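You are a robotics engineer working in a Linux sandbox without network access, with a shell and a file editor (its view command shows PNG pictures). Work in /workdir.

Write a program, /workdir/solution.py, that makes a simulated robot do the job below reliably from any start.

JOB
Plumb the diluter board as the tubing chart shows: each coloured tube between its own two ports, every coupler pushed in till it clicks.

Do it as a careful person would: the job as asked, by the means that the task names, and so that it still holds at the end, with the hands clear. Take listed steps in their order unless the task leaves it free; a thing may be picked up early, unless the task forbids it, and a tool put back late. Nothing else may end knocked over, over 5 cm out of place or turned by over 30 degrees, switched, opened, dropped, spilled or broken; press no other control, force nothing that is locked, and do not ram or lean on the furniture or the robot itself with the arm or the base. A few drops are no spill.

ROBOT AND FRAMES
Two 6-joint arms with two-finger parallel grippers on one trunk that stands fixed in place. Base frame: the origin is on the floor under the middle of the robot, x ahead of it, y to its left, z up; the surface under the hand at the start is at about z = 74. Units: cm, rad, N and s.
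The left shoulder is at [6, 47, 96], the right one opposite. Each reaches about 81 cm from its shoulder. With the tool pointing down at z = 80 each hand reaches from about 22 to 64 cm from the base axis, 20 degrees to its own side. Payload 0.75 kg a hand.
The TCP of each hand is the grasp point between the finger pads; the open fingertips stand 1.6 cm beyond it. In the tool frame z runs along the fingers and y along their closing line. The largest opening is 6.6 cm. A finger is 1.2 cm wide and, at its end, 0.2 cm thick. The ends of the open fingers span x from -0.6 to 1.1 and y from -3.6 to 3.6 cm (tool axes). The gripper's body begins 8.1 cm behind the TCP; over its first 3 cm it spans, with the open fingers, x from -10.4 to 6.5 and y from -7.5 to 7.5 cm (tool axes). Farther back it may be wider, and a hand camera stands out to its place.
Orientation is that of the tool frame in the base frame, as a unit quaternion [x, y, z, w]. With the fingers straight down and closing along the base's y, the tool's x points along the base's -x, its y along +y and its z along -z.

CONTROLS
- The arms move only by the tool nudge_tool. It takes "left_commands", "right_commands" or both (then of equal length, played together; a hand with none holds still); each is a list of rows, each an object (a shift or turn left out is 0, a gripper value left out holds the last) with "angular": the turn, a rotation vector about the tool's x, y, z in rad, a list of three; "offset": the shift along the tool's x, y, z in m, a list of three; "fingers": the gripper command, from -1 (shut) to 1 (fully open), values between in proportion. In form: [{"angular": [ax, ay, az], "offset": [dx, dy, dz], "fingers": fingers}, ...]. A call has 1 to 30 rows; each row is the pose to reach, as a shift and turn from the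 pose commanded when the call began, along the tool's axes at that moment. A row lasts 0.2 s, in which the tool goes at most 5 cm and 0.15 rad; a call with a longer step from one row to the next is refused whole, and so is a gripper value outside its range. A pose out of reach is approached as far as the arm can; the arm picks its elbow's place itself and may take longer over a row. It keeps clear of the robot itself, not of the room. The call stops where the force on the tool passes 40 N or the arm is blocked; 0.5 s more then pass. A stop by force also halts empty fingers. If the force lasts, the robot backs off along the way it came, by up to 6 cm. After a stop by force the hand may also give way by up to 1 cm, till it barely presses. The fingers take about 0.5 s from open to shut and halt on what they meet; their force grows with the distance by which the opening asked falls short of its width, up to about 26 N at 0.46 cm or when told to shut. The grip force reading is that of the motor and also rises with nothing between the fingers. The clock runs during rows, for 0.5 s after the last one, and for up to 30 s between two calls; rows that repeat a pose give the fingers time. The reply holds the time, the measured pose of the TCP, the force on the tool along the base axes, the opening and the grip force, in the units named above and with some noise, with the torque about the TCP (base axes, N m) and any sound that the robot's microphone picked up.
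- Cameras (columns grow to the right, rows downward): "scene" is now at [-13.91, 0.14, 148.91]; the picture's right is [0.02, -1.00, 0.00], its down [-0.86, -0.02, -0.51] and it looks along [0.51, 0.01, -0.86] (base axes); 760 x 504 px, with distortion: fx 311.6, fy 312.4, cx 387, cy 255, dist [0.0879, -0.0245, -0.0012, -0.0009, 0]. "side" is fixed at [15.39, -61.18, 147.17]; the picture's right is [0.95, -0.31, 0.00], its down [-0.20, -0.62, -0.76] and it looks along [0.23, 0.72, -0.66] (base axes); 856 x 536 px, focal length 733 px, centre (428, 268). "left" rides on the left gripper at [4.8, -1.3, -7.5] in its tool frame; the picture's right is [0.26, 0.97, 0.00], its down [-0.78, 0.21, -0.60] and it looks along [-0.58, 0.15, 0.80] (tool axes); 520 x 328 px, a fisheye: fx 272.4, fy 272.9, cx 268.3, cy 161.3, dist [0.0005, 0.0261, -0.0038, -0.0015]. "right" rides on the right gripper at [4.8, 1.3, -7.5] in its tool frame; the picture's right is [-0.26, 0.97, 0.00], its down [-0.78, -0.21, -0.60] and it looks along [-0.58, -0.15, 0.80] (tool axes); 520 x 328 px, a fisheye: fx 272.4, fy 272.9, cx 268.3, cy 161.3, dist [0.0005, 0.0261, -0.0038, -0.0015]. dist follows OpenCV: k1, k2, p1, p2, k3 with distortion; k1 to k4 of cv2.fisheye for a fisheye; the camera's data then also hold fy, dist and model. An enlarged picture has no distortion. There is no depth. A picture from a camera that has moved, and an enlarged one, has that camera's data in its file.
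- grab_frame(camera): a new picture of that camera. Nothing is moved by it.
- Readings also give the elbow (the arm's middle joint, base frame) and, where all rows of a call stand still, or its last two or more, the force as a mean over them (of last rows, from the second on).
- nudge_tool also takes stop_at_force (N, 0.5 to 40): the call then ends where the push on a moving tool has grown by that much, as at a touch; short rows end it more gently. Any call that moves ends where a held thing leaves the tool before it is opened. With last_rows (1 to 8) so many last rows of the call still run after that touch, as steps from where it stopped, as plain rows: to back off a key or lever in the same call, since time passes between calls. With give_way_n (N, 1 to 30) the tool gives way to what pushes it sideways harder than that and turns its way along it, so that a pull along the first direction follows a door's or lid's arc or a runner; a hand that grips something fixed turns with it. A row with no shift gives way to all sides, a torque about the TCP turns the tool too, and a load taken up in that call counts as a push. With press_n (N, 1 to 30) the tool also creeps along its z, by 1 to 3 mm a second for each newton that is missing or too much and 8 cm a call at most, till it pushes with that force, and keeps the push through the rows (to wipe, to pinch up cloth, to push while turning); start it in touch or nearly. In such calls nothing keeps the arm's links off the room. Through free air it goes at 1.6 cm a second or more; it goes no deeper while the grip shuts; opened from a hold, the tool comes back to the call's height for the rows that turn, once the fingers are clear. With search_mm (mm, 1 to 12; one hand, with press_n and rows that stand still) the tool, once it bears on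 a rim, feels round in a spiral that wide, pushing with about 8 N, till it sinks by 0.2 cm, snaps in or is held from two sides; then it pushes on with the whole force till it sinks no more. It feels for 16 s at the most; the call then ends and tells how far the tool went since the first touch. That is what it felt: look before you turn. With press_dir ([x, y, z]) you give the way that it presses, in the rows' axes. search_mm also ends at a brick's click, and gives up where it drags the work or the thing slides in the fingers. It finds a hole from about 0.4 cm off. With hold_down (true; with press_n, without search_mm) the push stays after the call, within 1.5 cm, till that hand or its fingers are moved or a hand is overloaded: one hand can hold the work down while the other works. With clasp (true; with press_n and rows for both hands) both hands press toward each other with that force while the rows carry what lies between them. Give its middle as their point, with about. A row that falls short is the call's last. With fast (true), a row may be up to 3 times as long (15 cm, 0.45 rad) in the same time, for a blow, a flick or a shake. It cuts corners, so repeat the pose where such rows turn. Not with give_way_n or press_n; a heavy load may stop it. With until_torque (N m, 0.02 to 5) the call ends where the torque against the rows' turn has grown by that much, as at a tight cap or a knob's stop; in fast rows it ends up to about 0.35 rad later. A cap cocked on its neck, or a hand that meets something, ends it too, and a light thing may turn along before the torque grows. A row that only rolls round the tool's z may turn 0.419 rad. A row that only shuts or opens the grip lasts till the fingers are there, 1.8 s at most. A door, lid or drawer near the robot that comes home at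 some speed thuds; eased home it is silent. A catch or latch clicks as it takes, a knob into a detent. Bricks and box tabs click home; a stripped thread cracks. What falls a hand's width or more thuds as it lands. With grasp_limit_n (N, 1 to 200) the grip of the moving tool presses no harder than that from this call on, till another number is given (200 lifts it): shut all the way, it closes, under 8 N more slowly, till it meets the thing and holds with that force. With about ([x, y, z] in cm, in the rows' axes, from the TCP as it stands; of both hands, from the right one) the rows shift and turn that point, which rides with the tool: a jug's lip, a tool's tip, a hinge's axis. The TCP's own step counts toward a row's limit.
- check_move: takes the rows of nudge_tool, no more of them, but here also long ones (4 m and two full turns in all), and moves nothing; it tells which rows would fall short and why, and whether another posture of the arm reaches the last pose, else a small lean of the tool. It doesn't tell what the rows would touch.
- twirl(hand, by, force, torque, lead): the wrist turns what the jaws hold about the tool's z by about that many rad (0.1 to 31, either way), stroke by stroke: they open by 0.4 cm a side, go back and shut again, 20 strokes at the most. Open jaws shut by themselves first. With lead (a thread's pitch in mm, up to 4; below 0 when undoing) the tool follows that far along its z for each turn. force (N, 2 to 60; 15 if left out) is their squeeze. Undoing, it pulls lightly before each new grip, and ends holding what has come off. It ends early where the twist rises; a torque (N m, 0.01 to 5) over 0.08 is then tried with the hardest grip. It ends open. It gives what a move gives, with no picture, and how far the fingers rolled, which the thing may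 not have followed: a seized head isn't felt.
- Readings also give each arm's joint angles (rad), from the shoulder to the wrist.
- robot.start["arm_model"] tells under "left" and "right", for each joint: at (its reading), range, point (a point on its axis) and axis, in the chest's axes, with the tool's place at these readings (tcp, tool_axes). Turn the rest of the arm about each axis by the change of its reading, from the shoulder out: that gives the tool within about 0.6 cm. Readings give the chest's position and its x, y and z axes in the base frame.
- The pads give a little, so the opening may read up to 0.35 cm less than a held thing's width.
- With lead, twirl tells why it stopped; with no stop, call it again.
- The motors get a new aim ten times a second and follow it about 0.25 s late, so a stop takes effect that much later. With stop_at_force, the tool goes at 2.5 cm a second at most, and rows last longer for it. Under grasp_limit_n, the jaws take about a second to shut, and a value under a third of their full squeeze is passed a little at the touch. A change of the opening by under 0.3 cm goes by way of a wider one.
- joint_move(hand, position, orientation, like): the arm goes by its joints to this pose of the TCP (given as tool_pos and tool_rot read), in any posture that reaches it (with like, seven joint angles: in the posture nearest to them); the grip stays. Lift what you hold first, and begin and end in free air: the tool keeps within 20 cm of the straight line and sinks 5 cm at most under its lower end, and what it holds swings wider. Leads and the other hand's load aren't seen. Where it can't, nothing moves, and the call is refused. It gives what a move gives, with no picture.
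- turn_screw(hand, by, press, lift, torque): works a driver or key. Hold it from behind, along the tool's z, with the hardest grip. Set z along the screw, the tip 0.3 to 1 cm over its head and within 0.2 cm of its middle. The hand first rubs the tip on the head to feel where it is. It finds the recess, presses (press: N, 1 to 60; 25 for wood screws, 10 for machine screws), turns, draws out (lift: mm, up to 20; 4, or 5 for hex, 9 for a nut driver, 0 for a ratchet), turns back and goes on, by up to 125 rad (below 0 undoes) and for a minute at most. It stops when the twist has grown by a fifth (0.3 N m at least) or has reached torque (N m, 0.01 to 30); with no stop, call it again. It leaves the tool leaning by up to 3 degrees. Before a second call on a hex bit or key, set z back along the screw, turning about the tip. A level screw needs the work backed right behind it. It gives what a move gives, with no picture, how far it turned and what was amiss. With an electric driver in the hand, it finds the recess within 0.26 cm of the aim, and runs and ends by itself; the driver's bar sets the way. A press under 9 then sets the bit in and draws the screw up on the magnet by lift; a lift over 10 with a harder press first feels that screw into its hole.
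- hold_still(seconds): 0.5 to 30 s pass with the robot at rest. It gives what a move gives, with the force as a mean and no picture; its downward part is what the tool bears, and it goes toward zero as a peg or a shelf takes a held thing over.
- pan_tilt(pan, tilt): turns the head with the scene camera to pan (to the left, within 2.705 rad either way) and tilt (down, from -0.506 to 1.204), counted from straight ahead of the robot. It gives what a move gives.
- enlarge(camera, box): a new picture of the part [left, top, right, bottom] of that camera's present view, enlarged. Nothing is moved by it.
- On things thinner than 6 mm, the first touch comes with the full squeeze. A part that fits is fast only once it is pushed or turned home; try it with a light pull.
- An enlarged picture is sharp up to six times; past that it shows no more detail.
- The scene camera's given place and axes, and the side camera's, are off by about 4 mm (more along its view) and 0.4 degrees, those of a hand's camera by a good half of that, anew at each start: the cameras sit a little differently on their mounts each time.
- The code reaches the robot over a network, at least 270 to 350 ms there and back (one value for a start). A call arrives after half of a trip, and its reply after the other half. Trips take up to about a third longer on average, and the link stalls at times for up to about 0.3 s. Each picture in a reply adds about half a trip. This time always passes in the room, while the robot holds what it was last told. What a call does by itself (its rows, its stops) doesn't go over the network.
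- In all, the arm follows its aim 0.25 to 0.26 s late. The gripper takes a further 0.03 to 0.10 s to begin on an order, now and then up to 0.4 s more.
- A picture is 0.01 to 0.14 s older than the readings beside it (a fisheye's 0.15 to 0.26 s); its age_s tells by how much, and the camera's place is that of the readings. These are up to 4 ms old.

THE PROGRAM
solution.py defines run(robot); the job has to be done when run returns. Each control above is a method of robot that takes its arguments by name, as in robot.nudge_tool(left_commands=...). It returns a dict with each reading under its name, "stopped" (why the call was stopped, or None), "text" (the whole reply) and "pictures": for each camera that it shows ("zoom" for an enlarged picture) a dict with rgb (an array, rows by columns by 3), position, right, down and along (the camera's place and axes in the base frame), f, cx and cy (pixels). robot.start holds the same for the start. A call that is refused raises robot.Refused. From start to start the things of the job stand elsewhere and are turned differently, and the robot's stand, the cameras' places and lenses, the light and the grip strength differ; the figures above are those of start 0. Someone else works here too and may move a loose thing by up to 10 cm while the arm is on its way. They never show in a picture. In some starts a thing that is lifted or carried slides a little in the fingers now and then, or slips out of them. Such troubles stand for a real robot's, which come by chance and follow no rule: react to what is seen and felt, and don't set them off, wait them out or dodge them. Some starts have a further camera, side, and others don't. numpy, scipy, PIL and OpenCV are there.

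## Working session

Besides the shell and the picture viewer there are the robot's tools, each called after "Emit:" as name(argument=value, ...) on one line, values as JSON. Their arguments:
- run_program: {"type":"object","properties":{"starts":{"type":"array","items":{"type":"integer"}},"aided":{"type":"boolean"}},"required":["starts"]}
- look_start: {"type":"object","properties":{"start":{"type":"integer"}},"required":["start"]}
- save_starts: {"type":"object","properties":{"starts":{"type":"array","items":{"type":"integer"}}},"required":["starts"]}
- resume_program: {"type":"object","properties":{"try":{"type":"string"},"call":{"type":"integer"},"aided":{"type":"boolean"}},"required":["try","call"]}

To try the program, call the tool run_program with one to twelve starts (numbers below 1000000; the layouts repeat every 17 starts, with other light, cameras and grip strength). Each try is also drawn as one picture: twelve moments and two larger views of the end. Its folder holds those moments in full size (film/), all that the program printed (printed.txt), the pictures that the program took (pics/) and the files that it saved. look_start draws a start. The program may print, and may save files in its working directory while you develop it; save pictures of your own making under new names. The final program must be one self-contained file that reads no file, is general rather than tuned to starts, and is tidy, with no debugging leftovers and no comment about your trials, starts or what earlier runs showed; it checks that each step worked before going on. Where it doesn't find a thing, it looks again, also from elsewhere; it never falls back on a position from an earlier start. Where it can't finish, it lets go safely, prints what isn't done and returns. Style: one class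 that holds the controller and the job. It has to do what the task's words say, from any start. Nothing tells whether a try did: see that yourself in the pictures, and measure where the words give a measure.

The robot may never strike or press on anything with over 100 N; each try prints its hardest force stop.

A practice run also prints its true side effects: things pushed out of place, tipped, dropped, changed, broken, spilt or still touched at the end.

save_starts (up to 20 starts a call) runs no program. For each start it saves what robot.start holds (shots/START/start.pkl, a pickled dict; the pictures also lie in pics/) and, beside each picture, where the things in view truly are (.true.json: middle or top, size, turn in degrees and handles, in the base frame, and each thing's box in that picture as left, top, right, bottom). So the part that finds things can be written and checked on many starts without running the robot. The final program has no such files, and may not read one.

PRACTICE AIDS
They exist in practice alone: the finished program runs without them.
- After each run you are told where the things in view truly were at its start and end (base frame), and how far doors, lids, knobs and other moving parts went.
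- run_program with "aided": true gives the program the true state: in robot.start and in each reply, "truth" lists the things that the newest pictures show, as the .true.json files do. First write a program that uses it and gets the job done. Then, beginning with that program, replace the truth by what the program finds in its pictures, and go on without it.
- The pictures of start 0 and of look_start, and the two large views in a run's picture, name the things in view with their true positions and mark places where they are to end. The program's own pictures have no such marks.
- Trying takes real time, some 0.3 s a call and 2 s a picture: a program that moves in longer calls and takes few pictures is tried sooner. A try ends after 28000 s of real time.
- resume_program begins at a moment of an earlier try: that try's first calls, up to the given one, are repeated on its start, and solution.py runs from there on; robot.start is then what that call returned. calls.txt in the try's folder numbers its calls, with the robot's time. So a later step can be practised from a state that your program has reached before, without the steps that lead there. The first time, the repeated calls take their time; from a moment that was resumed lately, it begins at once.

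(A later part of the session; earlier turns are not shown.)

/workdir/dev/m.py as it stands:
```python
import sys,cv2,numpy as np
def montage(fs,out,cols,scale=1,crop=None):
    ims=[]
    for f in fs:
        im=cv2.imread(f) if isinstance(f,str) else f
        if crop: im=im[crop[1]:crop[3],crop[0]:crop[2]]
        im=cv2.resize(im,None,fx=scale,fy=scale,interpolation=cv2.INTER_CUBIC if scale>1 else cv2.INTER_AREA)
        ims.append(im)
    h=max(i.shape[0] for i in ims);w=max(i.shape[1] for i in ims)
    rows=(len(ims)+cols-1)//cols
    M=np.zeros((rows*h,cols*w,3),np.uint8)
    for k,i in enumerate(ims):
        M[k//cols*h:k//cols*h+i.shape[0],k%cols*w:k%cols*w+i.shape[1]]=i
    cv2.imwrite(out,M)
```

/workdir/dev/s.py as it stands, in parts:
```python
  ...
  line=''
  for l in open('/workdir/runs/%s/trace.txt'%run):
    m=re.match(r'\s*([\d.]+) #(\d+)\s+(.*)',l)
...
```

Emit:
run_program(starts=[2,4,7,9,11,13,14,15,16], aided=true)

```text
start 2: the program ran to its end; ended at 764 s after 358 calls; force stops 0; side effects: none; picture: runs/019_start2/film.png
truly, at the start (base frame, cm): black tube middle [26.7, 1.8, 74.3]; black coupler middle [29.1, 20.6, 74.7], turned -8.0 degrees; black coupler middle [23.9, -17.0, 74.7], turned -8.0 degrees; blue tube middle [28.9, -10.0, 74.3]; blue coupler middle [29.2, 5.0, 74.7], turned -2.0 degrees; blue coupler middle [28.2, -25.0, 74.7], turned -2.0 degrees; green tube middle [31.8, -1.8, 74.4]; green coupler middle [30.3, 11.6, 74.7], turned 5.0 degrees; green coupler middle [32.9, -15.3, 74.7], turned 5.0 degrees; red tube middle [35.2, -9.6, 74.4]; red coupler middle [36.3, 2.9, 74.7], turned -5.0 degrees; red coupler middle [34.0, -22.0, 74.7], turned -5.0 degrees; yellow tube middle [39.0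, -0.1, 74.4]; yellow coupler middle [37.1, 12.3, 74.7], turned 8.0 degrees; yellow coupler middle [40.7, -12.5, 74.7], turned 8.0 degrees; crusted mirror middle [52.5, -45.0, 76.0], turned -90.0 degrees
truly, at the end (base frame, cm): black tube middle [50.7, -12.4, 87.2]; black coupler middle [46.6, -1.5, 78.7], turned -56.0 degrees; black coupler middle [54.2, -23.0, 78.7], turned -148.0 degrees; blue tube middle [55.3, 8.8, 86.4]; blue coupler middle [54.2, 15.0, 78.7], turned 29.0 degrees; blue coupler middle [55.8, 2.0, 78.7], turned -82.0 degrees; green tube middle [51.5, -9.1, 85.9]; green coupler middle [46.6, -8.0, 78.7], turned -65.0 degrees; green coupler middle [55.8, -10.0, 78.7], turned -127.0 degrees; red tube middle [47.2, 11.1, 85.5]; red coupler middle [47.8, 15.1, 78.7], turned -75.0 degrees; red coupler middle [46.5, 8.0, 78.7], turned -118.0 degrees; yellow tube middle [47.6, -19.9, 85.5]; yellow coupler middle [46.6, -16.0, 78.7], turned -19.0 degrees; yellow coupler middle [47.8, -23.0, 78.7], turned -96.0 degrees; thumb nut middle [41.7, -57.8, 82.8], turned -90.0 degrees
All ten couplers clicked home.
t=762 calls=358 pics=115

start 4: the program ran to its end; ended at 1304 s after 580 calls; force stops 0; side effects: none; picture: runs/019_start4/film.png
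truly, at the start (base frame, cm): black tube middle [23.4, -1.1, 74.3]; black coupler middle [23.7, 17.9, 74.7], turned -1.0 degrees; black coupler middle [22.8, -20.1, 74.7], turned -1.0 degrees; blue tube middle [29.0, -3.4, 74.3]; blue coupler middle [27.3, 11.5, 74.7], turned 6.0 degrees; blue coupler middle [30.5, -18.4, 74.7], turned 6.0 degrees; green tube middle [30.2, 5.9, 74.4]; green coupler middle [28.0, 19.2, 74.7], turned 9.0 degrees; green coupler middle [32.1, -7.5, 74.7], turned 9.0 degrees; red tube middle [36.5, -5.4, 74.4]; red coupler middle [35.4, 7.1, 74.7], turned 5.0 degrees; red coupler middle [37.5, -17.8, 74.7], turned 5.0 degrees; yellow tube middle [40.1, 8.3, 74.4]; yellow coupler middle [41.4, 20.8, 74.7], turned -7.0 degrees; yellow coupler middle [38.6, -4.1, 74.7], turned -7.0 degrees; tubing chart middle [70.1, -10.0, 87.3], turned -90.0 degrees
truly, at the end (base frame, cm): black tube middle [50.5, -6.9, 87.2]; black coupler middle [46.6, 3.5, 78.7], turned 92.0 degrees; black coupler middle [54.2, -18.0, 78.7], turned -82.0 degrees; blue tube middle [55.0, 13.1, 86.3]; blue coupler middle [54.2, 20.0, 78.7], turned -61.0 degrees; blue coupler middle [55.8, 7.0, 78.7], turned -176.0 degrees; green tube middle [51.1, -3.0, 85.8]; green coupler middle [46.6, -3.0, 78.7], turned 7.0 degrees; green coupler middle [55.8, -5.0, 78.7], turned -78.0 degrees; red tube middle [47.2, 15.9, 85.5]; red coupler middle [47.8, 20.1, 78.7], turned -88.0 degrees; red coupler middle [46.6, 13.0, 78.7], turned -105.0 degrees; yellow tube middle [47.4, -13.9, 85.5]; yellow coupler middle [46.6, -10.9, 78.7], turned -30.0 degrees; yellow coupler middle [47.8, -18.0, 78.7], turned -59.0 degrees; thumb nut middle [41.7, -52.8, 82.8], turned -90.0 degrees
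All ten couplers clicked home.
t=1302 calls=580 pics=177

start 7: the program ran to its end; ended at 861 s after 393 calls; force stops 0; side effects: none; picture: runs/019_start7/film.png
truly, at the start (base frame, cm): black tube middle [24.9, -0.2, 74.3]; black coupler middle [24.9, 18.8, 74.7], turned -1.0 degrees; black coupler middle [24.5, -19.2, 74.7], turned -1.0 degrees; blue tube middle [40.2, -12.6, 74.3]; blue coupler middle [41.3, 2.3, 74.7], turned -6.0 degrees; blue coupler middle [39.1, -27.6, 74.7], turned -4.0 degrees; green tube middle [34.5, 11.6, 74.6]; green coupler middle [39.1, 24.3, 74.7], turned -22.0 degrees; green coupler middle [29.3, -0.9, 74.7], turned 159.0 degrees; red tube middle [35.2, -9.5, 74.4]; red coupler middle [35.8, 3.0, 74.7], turned -3.0 degrees; red coupler middle [34.5, -22.0, 74.7], turned -3.0 degrees; yellow tube middle [34.9, 11.7, 74.4]; yellow coupler middle [31.7, 23.8, 74.7], turned 15.0 degrees; yellow coupler middle [37.9, -0.4, 74.7], turned 14.0 degrees; crusted mirror middle [52.5, -40.0, 76.0], turned -90.0 degrees
truly, at the end (base frame, cm): black tube middle [50.7, -6.9, 87.2]; black coupler middle [46.6, 3.5, 78.7], turned 34.0 degrees; black coupler middle [54.2, -18.0, 78.7], turned -86.0 degrees; blue tube middle [55.3, 13.9, 86.4]; blue coupler middle [54.2, 20.0, 78.7], turned 38.0 degrees; blue coupler middle [55.8, 7.0, 78.7], turned -103.0 degrees; green tube middle [51.0, -4.5, 85.8]; green coupler middle [46.6, -3.0, 78.7], turned 28.0 degrees; green coupler middle [55.8, -5.0, 78.7], turned 164.0 degrees; red tube middle [47.3, 16.0, 85.5]; red coupler middle [47.8, 20.0, 78.7], turned -74.0 degrees; red coupler middle [46.6, 13.0, 78.7], turned -114.0 degrees; yellow tube middle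 [47.6, -14.8, 85.5]; yellow coupler middle [46.6, -11.0, 78.7], turned -5.0 degrees; yellow coupler middle [47.8, -18.1, 78.7], turned -111.0 degrees; thumb nut middle [41.7, -52.8, 82.8], turned -90.0 degrees
All ten couplers clicked home.
t=859 calls=393 pics=124

start 9: the program ran to its end; ended at 754 s after 342 calls; force stops 0; side effects: none; picture: runs/019_start9/film.png
truly, at the start (base frame, cm): black tube middle [29.3, 6.5, 74.3]; black coupler middle [29.2, 25.5, 74.7], turned 0.0 degrees; black coupler middle [29.1, -12.5, 74.7], turned 0.0 degrees; blue tube middle [33.0, -0.7, 74.3]; blue coupler middle [31.9, 14.3, 74.7], turned 4.0 degrees; blue coupler middle [33.8, -15.7, 74.7], turned 4.0 degrees; green tube middle [37.4, 10.2, 74.4]; green coupler middle [38.1, 23.7, 74.7], turned -4.0 degrees; green coupler middle [36.5, -3.2, 74.7], turned -4.0 degrees; red tube middle [41.8, -4.6, 74.4]; red coupler middle [39.4, 7.6, 74.7], turned 9.0 degrees; red coupler middle [44.3, -16.9, 74.7], turned 12.0 degrees; yellow tube middle [43.9, 9.2, 74.4]; yellow coupler middle [42.2, 21.6, 74.7], turned 5.0 degrees; yellow coupler middle [46.2, -3.1, 74.7], turned 12.0 degrees
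truly, at the end (base frame, cm): black tube middle [55.7, -2.3, 87.2]; black coupler middle [51.6, 8.5, 78.7], turned -59.0 degrees; black coupler middle [59.2, -13.0, 78.7], turned -136.0 degrees; blue tube middle [60.2, 18.1, 86.3]; blue coupler middle [59.2, 25.0, 78.7], turned -63.0 degrees; blue coupler middle [60.8, 12.0, 78.7], turned 168.0 degrees; green tube middle [56.8, 1.0, 85.8]; green coupler middle [51.6, 2.0, 78.7], turned -58.0 degrees; green coupler middle [60.8, 0.0, 78.7], turned -138.0 degrees; red tube middle [52.4, 21.0, 85.5]; red coupler middle [52.8, 25.0, 78.7], turned -69.0 degrees; red coupler middle [51.6, 18.0, 78.7], turned -116.0 degrees; yellow tube middle [52.7, -10.0, 85.5]; yellow coupler middle [51.6, -6.0, 78.7], turned 2.0 degrees; yellow coupler middle [52.8, -13.0, 78.7], turned -125.0 degrees; thumb nut middle [46.7, -47.8, 82.8], turned -90.0 degrees
All ten couplers clicked home.
t=752 calls=342 pics=107

start 11: the program ran to its end; ended at 981 s after 429 calls; force stops 0; side effects: none; picture: runs/019_start11/film.png
truly, at the start (base frame, cm): black tube middle [42.4, -10.1, 74.3]; black coupler middle [46.1, 8.5, 74.7], turned -10.0 degrees; black coupler middle [38.4, -28.7, 74.7], turned -11.0 degrees; blue tube middle [30.2, -10.3, 74.3]; blue coupler middle [32.4, 4.6, 74.7], turned -9.0 degrees; blue coupler middle [27.8, -25.1, 74.7], turned -9.0 degrees; green tube middle [35.9, 1.3, 74.4]; green coupler middle [35.2, 14.8, 74.7], turned 2.0 degrees; green coupler middle [36.3, -12.2, 74.7], turned 2.0 degrees; red tube middle [39.3, -8.3, 74.4]; red coupler middle [41.1, 4.1, 74.7], turned -9.0 degrees; red coupler middle [37.3, -20.6, 74.7], turned -9.0 degrees; yellow tube middle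 [44.3, 3.9, 74.7]; yellow coupler middle [42.4, 16.3, 74.7], turned 6.0 degrees; yellow coupler middle [46.3, -8.4, 74.7], turned 3.0 degrees; crusted mirror middle [57.5, -40.0, 76.0], turned -90.0 degrees
truly, at the end (base frame, cm): black tube middle [55.8, -6.7, 87.2]; black coupler middle [51.6, 3.5, 78.7], turned 32.0 degrees; black coupler middle [59.2, -18.0, 78.7], turned -77.0 degrees; blue tube middle [60.0, 13.1, 86.3]; blue coupler middle [59.2, 20.0, 78.7], turned -44.0 degrees; blue coupler middle [60.8, 7.0, 78.7], turned 159.0 degrees; green tube middle [56.5, -4.3, 85.9]; green coupler middle [51.6, -3.0, 78.7], turned -54.0 degrees; green coupler middle [60.8, -5.0, 78.7], turned -132.0 degrees; red tube middle [52.4, 16.0, 85.5]; red coupler middle [52.8, 20.0, 78.7], turned -65.0 degrees; red coupler middle [51.6, 13.0, 78.7], turned -150.0 degrees; yellow tube middle [52.4, -13.9, 85.5]; yellow coupler middle [51.6, -11.0, 78.7], turned -20.0 degrees; yellow coupler middle [52.8, -18.0, 78.7], turned -68.0 degrees; thumb nut middle [46.7, -52.8, 82.8], turned -90.0 degrees
All ten couplers clicked home.
t=979 calls=429 pics=125

start 13: the program ran to its end; ended at 1209 s after 573 calls; force stops 0; side effects: none; picture: runs/019_start13/film.png
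truly, at the start (base frame, cm): black tube middle [29.0, -18.6, 74.3]; black coupler middle [23.9, -0.3, 74.7], turned 14.0 degrees; black coupler middle [34.1, -36.9, 74.7], turned 15.0 degrees; blue tube middle [28.8, -15.6, 74.6]; blue coupler middle [29.7, -0.7, 74.7], turned 1.0 degrees; blue coupler middle [25.6, -30.2, 74.7], turned -22.0 degrees; green tube middle [32.4, 1.4, 74.4]; green coupler middle [32.5, 14.9, 74.7], turned 1.0 degrees; green coupler middle [31.3, -12.0, 74.7], turned -5.0 degrees; red tube middle [34.2, -9.0, 74.4]; red coupler middle [34.5, 3.5, 74.7], turned -1.0 degrees; red coupler middle [33.2, -21.5, 74.7], turned -6.0 degrees; yellow tube middle [40.7, -10.4, 74.4]; yellow coupler middle [40.3, 2.1, 74.7], turned 1.0 degrees; yellow coupler middle [40.8, -22.9, 74.7], turned 1.0 degrees; crusted mirror middle [52.5, -50.0, 76.0], turned -90.0 degrees
truly, at the end (base frame, cm): black tube middle [50.6, -17.0, 87.3]; black coupler middle [46.6, -6.5, 78.7], turned 61.0 degrees; black coupler middle [54.2, -28.0, 78.7], turned -73.0 degrees; blue tube middle [55.2, 3.7, 86.4]; blue coupler middle [54.2, 10.0, 78.7], turned 17.0 degrees; blue coupler middle [55.8, -3.0, 78.7], turned -68.0 degrees; green tube middle [52.1, -12.9, 85.4]; green coupler middle [55.8, -15.0, 78.7], turned 89.0 degrees; green coupler middle [46.7, -13.0, 78.7], turned -59.0 degrees; red tube middle [47.5, 6.0, 85.5]; red coupler middle [47.8, 10.0, 78.7], turned -63.0 degrees; red coupler middle [46.6, 3.0, 78.7], turned -142.0 degrees; yellow tube middle [47.1, -24.1, 85.5]; yellow coupler middle [46.5, -21.0, 78.7], turned -10.0 degrees; yellow coupler middle [47.8, -28.0, 78.7], turned -52.0 degrees; thumb nut middle [41.7, -62.8, 82.8], turned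 -90.0 degrees
All ten couplers clicked home.
t=1208 calls=573 pics=175

start 14: the program ran to its end; ended at 840 s after 373 calls; force stops 0; side effects: none; picture: runs/019_start14/film.png
truly, at the start (base frame, cm): black tube middle [24.1, -5.1, 74.3]; black coupler middle [23.3, 13.9, 74.7], turned 2.0 degrees; black coupler middle [24.6, -24.1, 74.7], turned 2.0 degrees; blue tube middle [28.8, -8.4, 74.3]; blue coupler middle [29.2, 6.6, 74.7], turned -2.0 degrees; blue coupler middle [28.2, -23.4, 74.7], turned -2.0 degrees; green tube middle [32.0, 4.2, 74.4]; green coupler middle [33.3, 17.6, 74.7], turned -6.0 degrees; green coupler middle [30.5, -9.2, 74.7], turned -6.0 degrees; red tube middle [33.6, -4.7, 74.4]; red coupler middle [34.8, 7.8, 74.7], turned -6.0 degrees; red coupler middle [32.3, -17.1, 74.7], turned -6.0 degrees; yellow tube middle [39.8, -7.9, 74.4]; yellow coupler middle [38.9, 4.5, 74.7], turned 4.0 degrees; yellow coupler middle [40.6, -20.4, 74.7], turned 4.0 degrees; crusted mirror middle [52.5, -45.0, 76.0], turned -90.0 degrees
truly, at the end (base frame, cm): black tube middle [50.6, -11.8, 87.2]; black coupler middle [46.6, -1.5, 78.7], turned 77.0 degrees; black coupler middle [54.2, -23.0, 78.7], turned -62.0 degrees; blue tube middle [55.3, 8.8, 86.4]; blue coupler middle [54.2, 15.0, 78.7], turned -1.0 degrees; blue coupler middle [55.8, 2.0, 78.7], turned -73.0 degrees; green tube middle [51.4, -9.3, 85.9]; green coupler middle [46.6, -8.0, 78.7], turned -66.0 degrees; green coupler middle [55.8, -10.0, 78.7], turned -116.0 degrees; red tube middle [47.4, 11.0, 85.5]; red coupler middle [47.8, 15.0, 78.7], turned -77.0 degrees; red coupler middle [46.6, 8.0, 78.7], turned -110.0 degrees; yellow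 tube middle [47.2, -19.1, 85.5]; yellow coupler middle [46.6, -15.9, 78.7], turned -51.0 degrees; yellow coupler middle [47.8, -23.0, 78.7], turned -23.0 degrees; thumb nut middle [41.7, -57.8, 82.8], turned -90.0 degrees
All ten couplers clicked home.
t=838 calls=373 pics=117

start 15: the program ran to its end; ended at 840 s after 368 calls; force stops 0; side effects: none; picture: runs/019_start15/film.png
truly, at the start (base frame, cm): black tube middle [29.4, -0.1, 74.3]; black coupler middle [31.1, 18.8, 74.7], turned -6.0 degrees; black coupler middle [27.4, -19.0, 74.7], turned -6.0 degrees; blue tube middle [33.5, -7.1, 74.3]; blue coupler middle [32.3, 7.9, 74.7], turned 4.0 degrees; blue coupler middle [34.5, -22.0, 74.7], turned 4.0 degrees; green tube middle [36.4, 4.2, 74.4]; green coupler middle [35.4, 17.7, 74.7], turned 4.0 degrees; green coupler middle [37.2, -9.3, 74.7], turned 4.0 degrees; red tube middle [41.0, -3.6, 74.4]; red coupler middle [41.0, 8.9, 74.7], turned -1.0 degrees; red coupler middle [40.8, -16.1, 74.7], turned -1.0 degrees; yellow tube middle [44.1, 13.3, 74.4]; yellow coupler middle [42.4, 25.7, 74.7], turned 7.0 degrees; yellow coupler middle [45.6, 0.9, 74.7], turned 7.0 degrees; crusted mirror middle [57.5, -40.0, 76.0], turned -90.0 degrees
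truly, at the end (base frame, cm): black tube middle [55.8, -6.9, 87.2]; black coupler middle [51.6, 3.5, 78.7], turned 50.0 degrees; black coupler middle [59.2, -18.0, 78.7], turned -90.0 degrees; blue tube middle [60.1, 13.1, 86.3]; blue coupler middle [59.2, 20.0, 78.7], turned -54.0 degrees; blue coupler middle [60.7, 7.0, 78.7], turned 161.0 degrees; green tube middle [56.6, -4.1, 85.9]; green coupler middle [51.6, -3.0, 78.7], turned -56.0 degrees; green coupler middle [60.8, -5.0, 78.7], turned -111.0 degrees; red tube middle [52.4, 16.0, 85.5]; red coupler middle [52.8, 20.0, 78.7], turned -68.0 degrees; red coupler middle [51.6, 13.0, 78.7], turned -115.0 degrees; yellow tube middle [52.6, -15.0, 85.5]; yellow coupler middle [51.6, -11.0, 78.7], turned -17.0 degrees; yellow coupler middle [52.8, -18.1, 78.7], turned -117.0 degrees; thumb nut middle [46.7, -52.8, 82.8], turned -90.0 degrees
All ten couplers clicked home.
t=838 calls=368 pics=111

start 16: the program ran to its end; ended at 771 s after 338 calls; force stops 0; side effects: none; picture: runs/019_start16/film.png
truly, at the start (base frame, cm): black tube middle [24.7, -4.0, 74.3]; black coupler middle [24.5, 15.0, 74.7], turned 0.0 degrees; black coupler middle [24.5, -23.0, 74.7], turned 0.0 degrees; blue tube middle [27.7, -13.7, 74.3]; blue coupler middle [27.2, 1.3, 74.7], turned 1.0 degrees; blue coupler middle [27.9, -28.7, 74.7], turned 1.0 degrees; green tube middle [30.2, 2.7, 74.4]; green coupler middle [28.7, 16.1, 74.7], turned 6.0 degrees; green coupler middle [31.4, -10.8, 74.7], turned 6.0 degrees; red tube middle [36.5, -9.3, 74.4]; red coupler middle [34.3, 3.0, 74.7], turned 10.0 degrees; red coupler middle [38.6, -21.6, 74.7], turned 10.0 degrees; yellow tube middle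 [38.7, 3.6, 74.4]; yellow coupler middle [38.8, 16.1, 74.7], turned -1.0 degrees; yellow coupler middle [38.4, -8.9, 74.7], turned -1.0 degrees
truly, at the end (base frame, cm): black tube middle [50.7, -12.0, 87.3]; black coupler middle [46.6, -1.5, 78.7], turned -14.0 degrees; black coupler middle [54.2, -23.0, 78.7], turned -70.0 degrees; blue tube middle [55.1, 8.7, 86.4]; blue coupler middle [54.2, 15.1, 78.7], turned -48.0 degrees; blue coupler middle [55.8, 2.0, 78.7], turned -74.0 degrees; green tube middle [51.7, -9.1, 85.8]; green coupler middle [46.6, -8.0, 78.7], turned -67.0 degrees; green coupler middle [55.8, -10.0, 78.7], turned -131.0 degrees; red tube middle [47.4, 11.0, 85.5]; red coupler middle [47.8, 15.0, 78.7], turned -81.0 degrees; red coupler middle [46.6, 8.0, 78.7], turned -148.0 degrees; yellow tube middle [47.3, -19.0, 85.5]; yellow coupler middle [46.6, -15.9, 78.7], turned -28.0 degrees; yellow coupler middle [47.8, -23.0, 78.7], turned -53.0 degrees; thumb nut middle [41.7, -57.8, 82.8], turned -90.0 degrees
All ten couplers clicked home.
t=769 calls=338 pics=106
```

```bash
cd /workdir && python dev/s.py 019
```

```text
===== 019_start2
43 #19 blue 7.0 r a52 -23,-21>filter in h80: L H [snap]
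123 #60 blue 0.9 l a52 -11,20>splitter A h-70: L H [snap]
194 #97 green 9.6 l a90 -21,15>-19,22 h91: putdown
240 #111 green 7.0 l a52 -18,23>valve in h-90: L H [snap]
296 #138 green 1.6 r a52 -13,-21>filter out h80: L H [snap]
348 #163 black 4.3 l a52 -22,25>capillary out h-80: L H [snap]
414 #194 black 1.2 r a52 -22,-20>mixer A h70: L H [snap]
468 #220 yellow 7.7 r a52 -14,16>valve out h-40: L H [snap]
536 #249 yellow 0.4 r a52 -1,-29>mixer B h100: L H [snap]
585 #273 red 6.7 l a90 -15,7>-23,22 h101: putdown
642 #292 red 2.6 l a52 -22,23>splitter B h-100: L L H [snap]
706 #327 red 1.1 l a52 -10,3>capillary in h10: L H [snap]
762.2 END 10 seated
===== 019_start4
44 #19 blue 9.4 l a90 -24,10>-23,22 h93: putdown
90 #32 blue 2.7 l a52 -22,22>splitter A h-80: L H [snap]
176 #72 blue 2.7 l a52 -13,4>filter in h10: L H [snap]
235 #100 green 5.8 l a52 -24,18>valve in h-90: putdown
309 #124 green 5.8 r a52 -18,-18>valve in h90: L(none) DELIVER-FAIL putdown
380 #152 green 8.3 r a52 -15,-26>filter out h80: L H [snap]
492 #198 green 1.8 l a52 -9,8>valve in h-80: L(none) DELIVER-FAIL putdown
554 #223 green 1.2 r a52 -9,0>valve in h10: L H [snap]
610 #251 black 7.2 r a90 -28,-21>-15,-31 h-74: [right hand out of reach, approached as far as the arm can: row 3 (row ] PICK-FAIL
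642 #262 black 8.8 r a70 -28,-21>-15,-31 h-74: [right hand out of reach, approached as far as the arm can: row 5 (row ] putdown
706 #288 black 1.9 r a52 -14,-32>mixer A h80: L L H [snap]
779 #324 black 1.0 l a52 -18,-0>capillary out h-80: L H [snap]
851 #360 red 4.9 l a90 -16,6>-23,22 h105: putdown
923 #386 red 1.9 l a52 -18,22>splitter B h-100: L H [snap]
990 #416 red 0.4 l a52 -10,8>capillary in h20: L L H [snap]
1065 #457 yellow 7.9 r a115 -12,-5>-19,-31 h78: putdown
1108 #471 yellow 1.9 r a52 -19,-31>mixer B h100: L L L L H [snap]
1230 #540 yellow 1.3 r a52 -10,-3>valve out h-20: L L H [snap]
1302.0 END 10 seated
===== 019_start7
48 #21 blue 10.1 r a52 -12,-28>filter in h70: L H [snap]
109 #46 blue 0.8 l a52 -9,21>splitter A h-70: L H [snap]
167 #74 green 6.4 l a52 -12,23>valve in h-90: L H [snap]
222 #99 green 2.0 r a52 -10,-21>filter out h80: L H [snap]
278 #127 black 4.4 r a52 -26,-20>mixer A h80: PICK-FAIL
307 #141 black 6.9 r a52 -26,-20>mixer A h80: PICK-FAIL
336 #155 black 6.8 l a90 -26,17>-15,18 h73: [left hand out of reach, approached as far as the arm can: row 2 (row 2] [left hand out of reach, approached as far as the arm can: row 4 (row 4] putdown
401 #181 black 2.1 r a52 -26,-18>mixer A h70: L H [snap]
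452 #205 black 0.5 l a52 -13,6>capillary out h-80: L H [snap]
553 #254 yellow 10.7 l a52 -19,22>valve out h-30: L H [snap]
635 #290 yellow 0.4 r a52 -0,-28>mixer B h100: L H [snap]
707 #327 red 5.7 l a90 -15,2>-19,22 h95: putdown
752 #340 red 1.7 l a52 -19,22>splitter B h-110: L H [snap]
805 #364 red 0.8 l a52 -9,3>capillary in h20: L H [snap]
859.2 END 10 seated
===== 019_start9
48 #21 blue 8.7 l a115 -24,8>-19,22 h-95: putdown
95 #35 blue 9.8 l a52 -19,21>splitter A h-80: L H [snap]
164 #63 blue 2.2 l a52 -14,6>filter in h10: L H [snap]
224 #91 green 5.6 l a52 -18,18>valve in h-80: L H [snap]
273 #114 green 6.3 r a52 -12,-20>filter out h60: L H [snap]
336 #147 black 3.1 l a52 -27,19>capillary out h-80: L H [snap]
406 #181 black 1.5 r a52 -23,-18>mixer A h70: L H [snap]
468 #215 yellow 13.3 l a52 -14,15>valve out h-20: L H [snap]
535 #240 yellow 0.4 r a52 -2,-28>mixer B h80: L H [snap]
596 #271 red 5.6 l a90 -16,2>-23,18 h107: putdown
638 #285 red 1.9 l a52 -22,18>splitter B h-90: L H [snap]
700 #314 red 0.9 l a52 -9,3>capillary in h30: L H [snap]
752.1 END 10 seated
===== 019_start11
64 #26 blue 6.3 l a90 -24,4>-23,22 h84: putdown
113 #39 blue 3.1 l a52 -23,23>splitter A h-70: L H [snap]
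210 #86 blue 3.1 l a52 -13,6>filter in h0: L H [snap]
282 #120 green 8.1 l a52 -21,14>valve in h-80: L H [snap]
370 #156 green 3.6 r a52 -16,-19>filter out h70: L H [snap]
435 #188 black 8.5 r a52 -18,-30>mixer A h80: L H [snap]
516 #225 black 1.0 l a52 -14,6>capillary out h-80: L H [snap]
600 #261 red 5.5 l a115 -16,3>-15,22 h-94: putdown
651 #276 red 2.4 l a52 -14,23>splitter B h-90: L H [snap]
726 #311 red 0.9 l a52 -12,4>capillary in h10: L H [snap]
804 #349 yellow 15.9 l a90 -12,14>-23,8 h126: putdown
847 #365 yellow 5.8 r a52 -10,-13>mixer B h90: L H [snap]
906 #391 yellow 1.8 r a52 -9,-3>valve out h-10: L H [snap]
978.7 END 10 seated
===== 019_start13
46 #20 blue 6.6 r a52 -25,-21>filter in h90: L H [snap]
102 #47 blue 0.9 l a52 -10,20>splitter A h-70: L H [snap]
176 #84 green 9.4 r a70 -20,-3>-15,-18 h-84: putdown
226 #99 green 4.7 r a52 -14,-19>valve in h100: L L L L L H [snap]
392 #197 green 8.9 r a52 -13,13>-21,-10 h20: putdown
448 #217 green 7.8 r a52 -16,11>filter out h70: L L H [snap]
536 #260 black 1.8 r a52 -17,-28>mixer A h90: L H [snap]
610 #296 black 0.6 r a52 -17,-2>capillary out h0: PICK-FAIL
640 #309 black 0.7 r a52 -19,0>capillary out h0: L H [snap]
704 #339 red 8.0 l a90 -15,12>-23,22 h101: putdown
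754 #355 red 4.0 l a52 -23,23>splitter B h-100: L H [snap]
816 #385 red 1.4 r a52 -9,5>capillary in h20: L H [snap]
875 #413 yellow 7.8 r a70 -10,-14>-19,-25 h-106: PICK-FAIL
930 #438 yellow 9.2 r a70 -11,11>-23,13 h118: PICK-FAIL
989 #465 yellow 12.9 l a90 -10,11>-23,13 h118: putdown
1051 #491 yellow 2.4 r a52 -11,-8>mixer B h110: L H [snap]
1140 #537 yellow 0.5 r a52 -13,-5>valve out h-30: L H [snap]
1207.5 END 10 seated
===== 019_start14
45 #19 blue 7.1 r a52 -23,-19>filter in h80: L H [snap]
115 #52 blue 0.5 l a52 -4,25>splitter A h-70: L H [snap]
165 #76 green 7.0 l a52 -18,22>valve in h-90: L H [snap]
226 #103 green 1.5 r a52 -9,-22>filter out h80: L(none) DELIVER-FAIL putdown
270 #119 green 4.0 r a52 -11,-17>filter out h80: L H [snap]
326 #146 black 7.8 r a90 -26,-20>-15,-31 h-74: [right hand out of reach, approached as far as the arm can: row 4 (row ] [right hand out of reach, approached as far as the arm can: row 5 (row ] putdown
392 #172 black 1.9 r a52 -16,-31>mixer A h90: L H [snap]
458 #202 black 1.0 r a52 -18,-1>capillary out h10: L H [snap]
534 #237 yellow 6.1 r a52 -10,-16>mixer B h110: L H [snap]
600 #267 yellow 1.0 r a52 -10,-3>valve out h-30: L H [snap]
663 #297 red 5.2 l a90 -16,12>-19,22 h91: putdown
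709 #310 red 2.1 l a52 -19,23>splitter B h-100: L H [snap]
786 #346 red 1.6 l a52 -9,3>capillary in h10: L H [snap]
837.8 END 10 seated
===== 019_start15
46 #19 blue 11.4 l a90 -24,7>-19,22 h86: putdown
124 #37 blue 3.4 l a52 -19,22>splitter A h-70: L H [snap]
197 #72 blue 3.4 l a52 -12,4>filter in h0: L H [snap]
267 #105 green 6.7 l a52 -21,17>valve in h-80: L H [snap]
332 #136 green 3.2 r a52 -9,-22>filter out h70: L H [snap]
390 #164 black 1.9 r a52 -29,-20>mixer A h70: L H [snap]
444 #189 black 0.8 l a52 -13,5>capillary out h-80: L H [snap]
527 #227 yellow 12.2 l a52 -14,25>valve out h-40: L H [snap]
592 #254 yellow 0.4 r a52 -4,-29>mixer B h90: L H [snap]
666 #292 red 5.4 l a90 -15,8>-19,22 h97: putdown
716 #306 red 2.1 l a52 -19,22>splitter B h-90: L H [snap]
783 #339 red 1.4 l a52 -9,3>capillary in h10: L H [snap]
838.2 END 10 seated
===== 019_start16
44 #19 blue 7.4 r a52 -23,-24>filter in h80: L H [snap]
101 #46 blue 0.4 l a52 2,27>splitter A h-80: L H [snap]
151 #69 green 6.6 l a52 -22,20>valve in h-90: L H [snap]
234 #108 green 1.7 r a52 -15,-19>filter out h80: L H [snap]
292 #134 black 5.2 r a52 -26,-19>mixer A h90: [right hand out of reach, approached as far as the arm can: row 1 (row ] [right hand out of reach, approached as far as the arm can: row 1 (row ] L H [snap] SEARCH
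423 #190 black 1.3 l a52 -13,5>capillary out h-80: L H [snap]
477 #215 red 5.8 l a90 -16,7>-23,22 h106: putdown
526 #228 red 2.1 l a52 -23,22>splitter B h-100: L H [snap]
585 #255 red 0.8 l a52 -12,7>capillary in h10: L H [snap]
636 #280 yellow 6.1 r a90 -12,-5>-23,-18 h-109: L H [snap]
709 #307 yellow 1.0 r a52 -10,-3>valve out h-30: L H [snap]
769.4 END 10 seated
```

View /workdir/runs/019_start13/film.png

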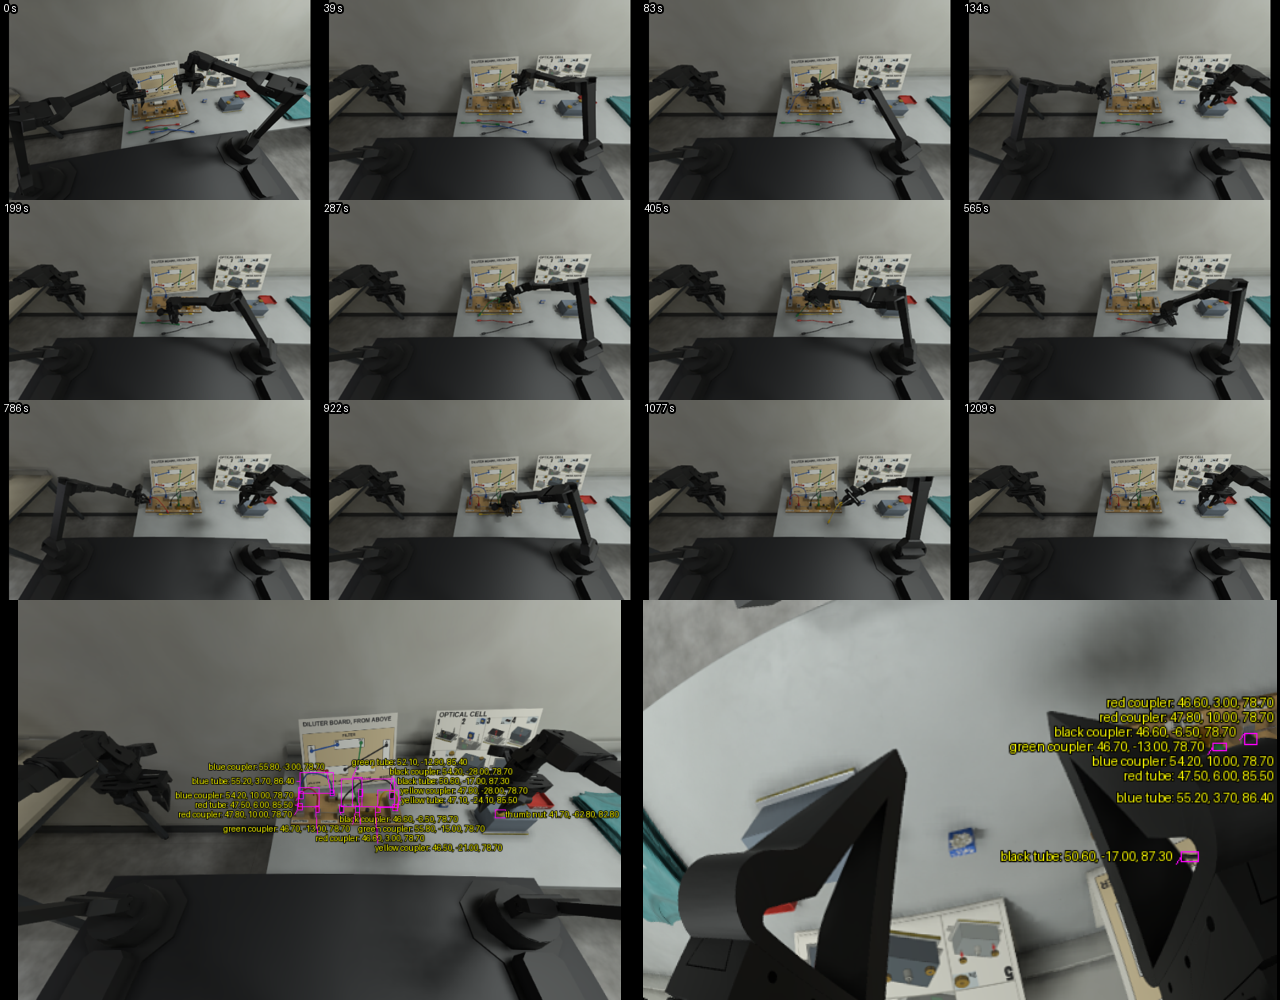

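```bash
cd /workdir && cp -r src src_v5 && python dev/s.py 019_start4 235 380 | cut -c1-170 | head -120
```

```text
===== 019_start4
244.3 #102 drive l 25 to [27.00 15.14 81.18] err [-0.21 -0.09 -0.25] dq (6, 8, -3, -1, 1, 2) w 5.04 F (-2, 4, 1) 
244.3 #103 fit_coupler pic32 green at [24.92 18.88 72.84] d [-0.91 -0.25 -1.90] ax [-0.28 0.96 0.03] deg 1.91 m 1.00 0.89
262.1 #104 drive l 25 to [28.00 45.00 102.00] err [-0.01 -0.11 0.11] dq (2, -3, -1, 3, 0, 0) w 5.04 F (5, -1, 2) 
268.6 #106 drive r 23 to [31.28 -6.55 81.77] err [-0.17 0.05 -0.18] dq (3, 2, 3, 1, -5, -4) w 4.99 F (-4, -6, 0) 
268.6 #107 fit_coupler pic33 green at [30.90 -6.33 73.76] d [-0.49 0.91 -0.98] ax [0.18 -0.98 -0.13] deg 7.58 m 0.84 0.79
268.6 #107 < approach (PLAN 8.8 r a90 -19,-8>-23,-25 h-89, ([30.90 -6.33 73.76], [0.18 -0.98 -0.13])) 
268.6 #107 > pick right green PLAN 8.8 r a90 -19,-8>-23,-25 h-89 ([30.90 -6.33 73.76], [0.18 -0.98 -0.13])
273.3 #108 drive r 9 to [30.83 -5.97 77.06] err [-0.06 -0.10 -0.11] dq (-1, 1, 3, 5, -1, 5) w 2.69 F (-4, -6, 2) 
273.3 #109 fit_coupler pic34 green at [30.75 -6.66 74.38] d [-0.15 -0.33 0.63] ax [0.15 -0.99 0.07] deg 11.43 m 0.63 0.75
276.4 #110 drive r 7 to [30.63 -5.90 75.36] err [-0.10 0.02 0.08] dq (4, -3, 3, -5, -1, -3) w 2.65 F (1, 2, 10) 
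276.4 #111 fit_coupler pic35 green at [30.62 -6.39 74.38] d [-0.13 0.27 -0.00] ax [0.14 -0.98 0.14] deg 4.18 m 0.75 0.71
279.3 #112 drive r 6 to [30.51 -5.56 75.30] err [0.02 0.09 0.12] dq (1, -3, 1, -1, -3, -3) w 2.69 F (-2, -2, 8) 
279.3 #113 fit_coupler pic36 green at [30.67 -6.63 74.25] d [0.04 -0.24 -0.13] ax [0.18 -0.98 -0.08] deg 12.78 m 0.84 0.77
282.6 #114 drive r 8 to [30.56 -6.03 75.33] err [0.49 -0.20 0.22] dq (-11, 0, -9, -1, 13, 9) w 2.65 F (-1, -5, 10) 
284.7 #115 drive r 6 to [30.56 -6.03 75.33] err [0.36 -0.20 0.19] dq (-7, -4, 1, -6, 2, 9) w 2.65 F (-4, -9, 12) 
286.7 #116 drive r 6 to [30.56 -6.03 75.33] err [0.23 -0.01 0.19] dq (-6, -4, 1, 7, -3, -9) w 2.65 F (-5, -9, 14) 
288.8 #117 drive r 6 to [30.56 -6.03 75.33] err [0.21 0.02 0.18] dq (-2, -2, -2, -4, 1, 3) w 2.65 F (-5, -13, 16) 
288.8 #118 fit_coupler pic37 green at [30.67 -6.65 74.49] d [0.01 -0.02 0.24] ax [0.15 -0.98 0.09] deg 9.98 m 0.64 0.71
290.9 #119 grip r 0 -> 1.27 33.00
290.9 #119 < pick True 
290.9 #119 > put_down right green [24.92 18.88 74.74]
299.6 #120 drive r 15 to [31.12 -16.20 76.20] err [0.13 -0.13 -0.06] dq (-4, 0, 3, -1, -6, 0) w 1.27 F (1, 2, 2) 
299.6 #120 < put_down None 
299.6 #120 > let_go right
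300.9 #121 grip r 2.70 -> 2.67 0.00
302.8 #122 drive r 5 to [31.27 -17.01 81.02] err [0.11 -0.10 -0.15] dq (-1, 6, -5, -11, 4, 0) w 2.67 F (-1, -1, -3) 
302.8 #122 < let_go None 
308.6 #123 drive r 25 to [28.00 -45.00 102.00] err [0.04 -0.19 0.03] dq (-3, -3, 1, -7, -4, 0) w 4.97 F (3, 0, 1) 
308.6 #123 < advance None 
308.6 #124 seen green pic38 [32.06 -17.25 74.74] [0.15 -0.99 -0.00] true-seen [0.74 -0.15 -0.04]
308.6 #124 seen green pic38 [28.91 9.60 74.74] [-0.09 1.00 -0.00] true-seen [0.79 -0.20 -0.04]
308.6 #124 seen red pic38 [34.60 7.24 74.74] [-0.03 1.00 -0.00] true-seen [0.80 -0.14 -0.04]
308.6 #124 seen red pic38 [36.71 -17.62 74.74] [0.10 -1.00 -0.00] true-seen [0.79 -0.18 -0.04]
308.6 #124 seen yellow pic38 [37.90 -3.82 74.74] [-0.05 -1.00 -0.00] true-seen [0.70 -0.28 -0.04]
308.6 #124 seen yellow pic38 [40.64 21.03 74.74] [0.07 1.00 -0.00] true-seen [0.76 -0.23 -0.04]
308.6 #124 seen black pic38 [22.77 17.98 74.74] [0.03 1.00 -0.00] true-seen [0.93 -0.08 -0.04]
308.6 #124 seen black pic38 [22.00 -19.87 74.74] [-0.01 -1.00 -0.00] true-seen [0.80 -0.23 -0.04]
308.6 #124 > advance green PLAN 5.8 r a52 -18,-18>valve in h90
308.6 #124 > approach green PLAN 5.8 r a52 -18,-18>valve in h90
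318.2 #126 drive r 25 to [31.43 -13.15 81.18] err [-0.07 0.04 -0.13] dq (1, 9, -10, 2, 10, -2) w 4.97 F (-4, -7, 2) 
318.2 #127 fit_coupler pic39 green at [31.55 -16.72 73.92] d [-0.52 0.54 -0.82] ax [0.17 -0.98 -0.07] deg 4.39 m 0.88 0.91
318.2 #127 < approach (PLAN 5.8 r a52 -18,-18>valve in h90, ([31.55 -16.72 73.92], [0.17 -0.98 -0.07])) 
318.2 #127 > pick right green PLAN 5.8 r a52 -18,-18>valve in h90 ([31.55 -16.72 73.92], [0.17 -0.98 -0.07])
322.7 #128 drive r 9 to [31.18 -14.41 77.11] err [-0.03 0.12 -0.17] dq (2, 5, -4, 1, -2, -2) w 2.67 F (2, 2, 2) 
322.7 #129 fit_coupler pic40 green at [31.45 -16.67 73.99] d [-0.09 0.05 0.07] ax [0.18 -0.98 -0.08] deg 0.49 m 0.89 0.86
325.8 #130 drive r 7 to [31.21 -15.21 75.16] err [0.08 -0.05 -0.06] dq (-1, 2, -1, -2, -1, 0) w 2.67 F (0, 0, 2) 
325.8 #131 fit_coupler pic41 green at [31.40 -16.72 74.03] d [-0.05 -0.06 0.05] ax [0.18 -0.98 -0.07] deg 0.72 m 0.91 0.79
327.9 #132 grip r 0 -> 1.29 32.80
327.9 #132 < pick True 
327.9 #132 > deliver right green [28.91 9.60 74.74]
337.9 #134 drive r 41 to [45.81 -5.48 84.30] err [-0.23 -0.08 -0.13] dq (2, -4, 9, -5, -4, -6) w 1.29 F (-6, -4, 1) 
337.9 #134 > plug right green valve in
337.9 #134 > find_port right green valve in
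337.9 #135 fit_coupler pic42 green at [45.61 -4.74 82.65] d [0.03 -0.10 -0.01] ax [0.03 -0.05 -1.00] deg 2.86 m 0.80 0.90
337.9 #135 fit_port pic42 d [-0.48 -0.63 -0.31] n [-0.05 0.03 1.00]
337.9 #135 SIGHT tip-port(fwd,left,up) [-1.56 -0.41 2.71] tilt [-1.30 1.54] held [0.69 -0.03 1.59] a54.9 y-1.2 
337.9 #135 < find_port ([45.33 -3.38 77.79], [-0.05 0.03 1.00]) 
337.9 #135 > line_up right green valve in [45.33 -3.38 77.79] [-0.05 0.03 1.00]
340.8 #136 drive r 7 to [45.09 -4.15 82.58] err [0.07 -0.01 0.01] dq (-1, 1, -2, -2, 1, -1) w 1.27 F (-5, -4, 3) 
340.8 #137 fit_coupler pic43 green at [45.21 -3.36 81.10] d [-0.01 -0.06 0.00] ax [0.05 -0.08 -1.00] deg 3.16 m 0.80 0.90
340.8 #137 fit_port pic43 d [-0.15 0.01 0.02] n [-0.05 0.03 1.00]
340.8 #137 SIGHT tip-port(fwd,left,up) [-0.21 -0.19 1.19] tilt [-2.76 0.04] held [0.72 -0.02 1.54] a58.1 y-0.9 
343.5 #138 drive r 6 to [44.99 -4.15 81.95] err [0.14 0.21 0.51] dq (4, -9, 2, 11, -10, -9) w 1.27 F (1, 0, 2) 
345.6 #139 drive r 6 to [44.99 -4.15 81.95] err [-0.16 -0.16 -0.17] dq (-2, 0, 3, -9, 5, 9) w 1.27 F (-5, -5, 3) 
347.6 #140 drive r 6 to [44.99 -4.15 81.95] err [0.09 0.13 0.13] dq (1, 0, -6, -3, -2, 6) w 1.27 F (-3, -2, 3) 
349.7 #141 drive r 6 to [44.99 -4.15 81.95] err [-0.09 -0.09 -0.10] dq (-1, 0, 3, -2, 3, -1) w 1.27 F (-5, -3, 2) 
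349.7 #142 fit_coupler pic44 green at [44.95 -3.37 80.40] d [-0.00 0.00 -0.00] ax [0.05 -0.04 -1.00] deg 0.10 m 0.80 0.88
349.7 #142 fit_port pic44 NONE
349.7 #142 SIGHT held [0.72 -0.02 1.54] a58.1 y-0.8 
352.4 #143 drive r 6 to [44.99 -4.15 81.95] err [0.20 -0.11 -0.08] dq (-3, 3, -2, 4, -1, -6) w 1.27 F (-4, -3, 3) 
354.5 #144 drive r 6 to [44.99 -4.15 81.95] err [-0.20 0.04 0.23] dq (2, -8, 6, -3, 1, 5) w 1.27 F (-3, -2, 1) 
356.6 #145 drive r 6 to [44.99 -4.15 81.95] err [0.01 -0.09 -0.27] dq (-1, 5, 0, 0, -1, -5) w 1.27 F (-6, -4, 2) 
358.6 #146 drive r 6 to [44.99 -4.15 81.95] err [-0.08 0.08 -0.13] dq (1, 4, -2, 3, 3, 0) w 1.27 F (-5, -4, 3) 
358.6 #147 fit_coupler pic45 green at [44.96 -3.19 80.37] d [-0.00 -0.00 0.00] ax [0.04 -0.03 -1.00] deg 0.21 m 0.80 0.90
358.6 #147 fit_port pic45 NONE
358.6 #147 SIGHT held [0.72 -0.01 1.54] a58.1 y-0.6 
358.6 #147 < line_up None 
358.6 #147 < plug False 
358.6 #147 < deliver False 
358.6 #147 > put_down right green [28.91 9.60 74.74]
371.3 #148 drive r 29 to [34.94 -22.36 76.07] err [0.08 -0.10 -0.13] dq (-4, 6, -5, 3, 4, -5) w 1.27 F (-3, -4, 4) 
371.3 #148 < put_down None 
371.3 #148 > let_go right
372.6 #149 grip r 2.70 -> 2.67 0.10
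374.4 #150 drive r 5 to [34.74 -20.31 80.32] err [-0.05 -0.12 -0.21] dq (-4, 4, 1, 6, -1, -2) w 2.67 F (0, 0, -5) 
374.4 #150 < let_go None 
379.9 #151 drive r 23 to [28.00 -45.00 102.00] err [-0.21 0.17 0.04] dq (9, -11, 7, -1, -2, 9) w 4.97 F (4, 0, 2) 
379.9 #151 < advance None 
379.9 #152 seen green pic46 [35.55 -24.57 74.74] [-0.17 -0.99 -0.00] true-seen [0.65 -0.13 0.06]
379.9 #152 seen green pic46 [36.14 2.45 74.74] [0.03 1.00 -0.00] true-seen [0.76 -0.25 -0.04]
379.9 #152 seen red pic46 [34.60 7.26 74.74] [-0.03 1.00 -0.00] true-seen [0.80 -0.16 -0.04]
379.9 #152 seen red pic46 [36.78 -17.64 74.74] [0.08 -1.00 -0.00] true-seen [0.72 -0.16 -0.04]
379.9 #152 seen yellow pic46 [37.88 -3.83 74.74] [-0.06 -1.00 -0.00] true-seen [0.72 -0.27 -0.04]
379.9 #152 seen yellow pic46 [40.66 21.02 74.74] [0.08 1.00 -0.00] true-seen [0.74 -0.22 -0.04]
379.9 #152 seen black pic46 [22.77 17.98 74.74] [0.03 1.00 -0.00] true-seen [0.93 -0.08 -0.04]
379.9 #152 seen black pic46 [22.00 -19.87 74.74] [-0.01 -1.00 -0.00] true-seen [0.80 -0.23 -0.04]
379.9 #152 > advance green PLAN 8.3 r a52 -15,-26>filter out h80
379.9 #152 > approach green PLAN 8.3 r a52 -15,-26>filter out h80
```

```bash
cd /workdir && grep -H "fit_port.*NONE" runs/019_*/trace.txt | sed 's/runs\///; s/\/trace.txt//' | awk '{print $1,$2,$5}' | tr '\n' ';'; cat dev/v.py; cat dev/fits.py | head -40
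```

```text
019_start11: 25.1 pic4;019_start11: 30.6 pic5;019_start11: 889.2 pic112;019_start13: 295.0 pic44;019_start13: 330.2 pic50;019_start14: 441.6 pic61;019_start2: 152.1 pic24;019_start2: 569.1 pic85;019_start2: 668.0 pic95;019_start4: 349.7 pic44;019_start4: 358.6 pic45;019_start4: 528.9 pic65;019_start4: 537.9 pic66;019_start4: 577.1 pic71;019_start4: 821.7 pic102;019_start4:1183.5 #512 NONE;019_start4:1213.2 #533 NONE;019_start7: 36.2 pic6;019_start9: 299.4 pic40;019_start9: 435.5 pic62;import sys,glob; sys.path.insert(0,'/workdir/dev')
from m import montage
import cv2
# v.py run a-b,c,... cols size
run=sys.argv[1]; ids=[]
for p in sys.argv[2].split(','):
    a,*b=p.split('-'); ids+=range(int(a),int((b or [a])[0])+1)
cols=int(sys.argv[3]) if len(sys.argv)>3 else 5; size=int(sys.argv[4]) if len(sys.argv)>4 else 300
ims=[]
for i in ids:
    im=cv2.imread('/workdir/runs/%s/dbg/%03d.jpg'%(run,i))
    if im is not None: ims.append(cv2.resize(im,None,fx=size/max(im.shape),fy=size/max(im.shape),interpolation=cv2.INTER_AREA))
montage(ims,'/workdir/view/a.png',cols)
exec(open('/workdir/dev/j1.py').read().split("if __name__")[0])
def pic(run,i):
    lens,png,place,cast,truth,rd,drift,board=pickle.load(open('/workdir/runs/%s/dbg/%03d.pkl'%(run,i),'rb'))
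    p=develop(dict(lens,rgb=cv2.imdecode(png,1)),place,cast); p.update(id=i,truth=truth,rd=rd,drift=drift,board=board); return p
def fits(run):
    f=open('/workdir/runs/%s/dbg/fits.pkl'%run,'rb')
    while True:
        try: name,i,a,r=pickle.load(f)
        except EOFError: return
        a=[cv2.imdecode(x,0).astype(np.float32)/255 if isinstance(x,np.ndarray) and x.dtype==np.uint8 else x for x in a]
        yield name,i,a,r
def toolof(p):
    h=min(SIDE,key=lambda h:distance(p['rd'][h+'_tool_pos'],p['eye'])); return h,shifted(T(p['rd'],h),-p['drift'][h])
def crop(im,p,P,half,scale):
    u=project(p,P); M=np.float32([[scale,0,half*scale-u[0]*scale],[0,scale,half*scale-u[1]*scale]])
    return cv2.warpAffine(im,M,(2*half*scale,2*half*scale),flags=cv2.INTER_CUBIC),M
```

```bash
cd /workdir && cat > dev/vv.py <<'E'
import sys; sys.path.insert(0,'/workdir/dev')
from m import montage
import cv2
# vv.py cols size run:ids run:ids ...
cols=int(sys.argv[1]); size=int(sys.argv[2]); ims=[]
for a in sys.argv[3:]:
    run,spec=a.split(':'); ids=[]
    for p in spec.split(','):
        a,*b=p.split('-'); ids+=range(int(a),int((b or [a])[0])+1)
    for i in ids:
        im=cv2.imread('/workdir/runs/%s/dbg/%03d.jpg'%(run,i))
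        if im is not None:
            im=cv2.resize(im,None,fx=size/max(im.shape),fy=size/max(im.shape),interpolation=cv2.INTER_AREA)
            cv2.putText(im,run[-2:],(im.shape[1]-30,14),0,0.5,(0,255,255),1); ims.append(im)
montage(ims,'/workdir/view/a.png',cols)
E
grep -H "fit_port.*NONE" runs/019_start4/trace.txt | tail -2; python dev/vv.py 5 300 019_start4:43,44,45,65,66,71,102 019_start11:4,5,112 019_start13:44,50 019_start14:61 019_start2:24,85,95 019_start7:6 019_start9:40,62
```

```text
runs/019_start4/trace.txt:1183.5 #512       fit_port pic153 NONE
runs/019_start4/trace.txt:1213.2 #533       fit_port pic161 NONE
```

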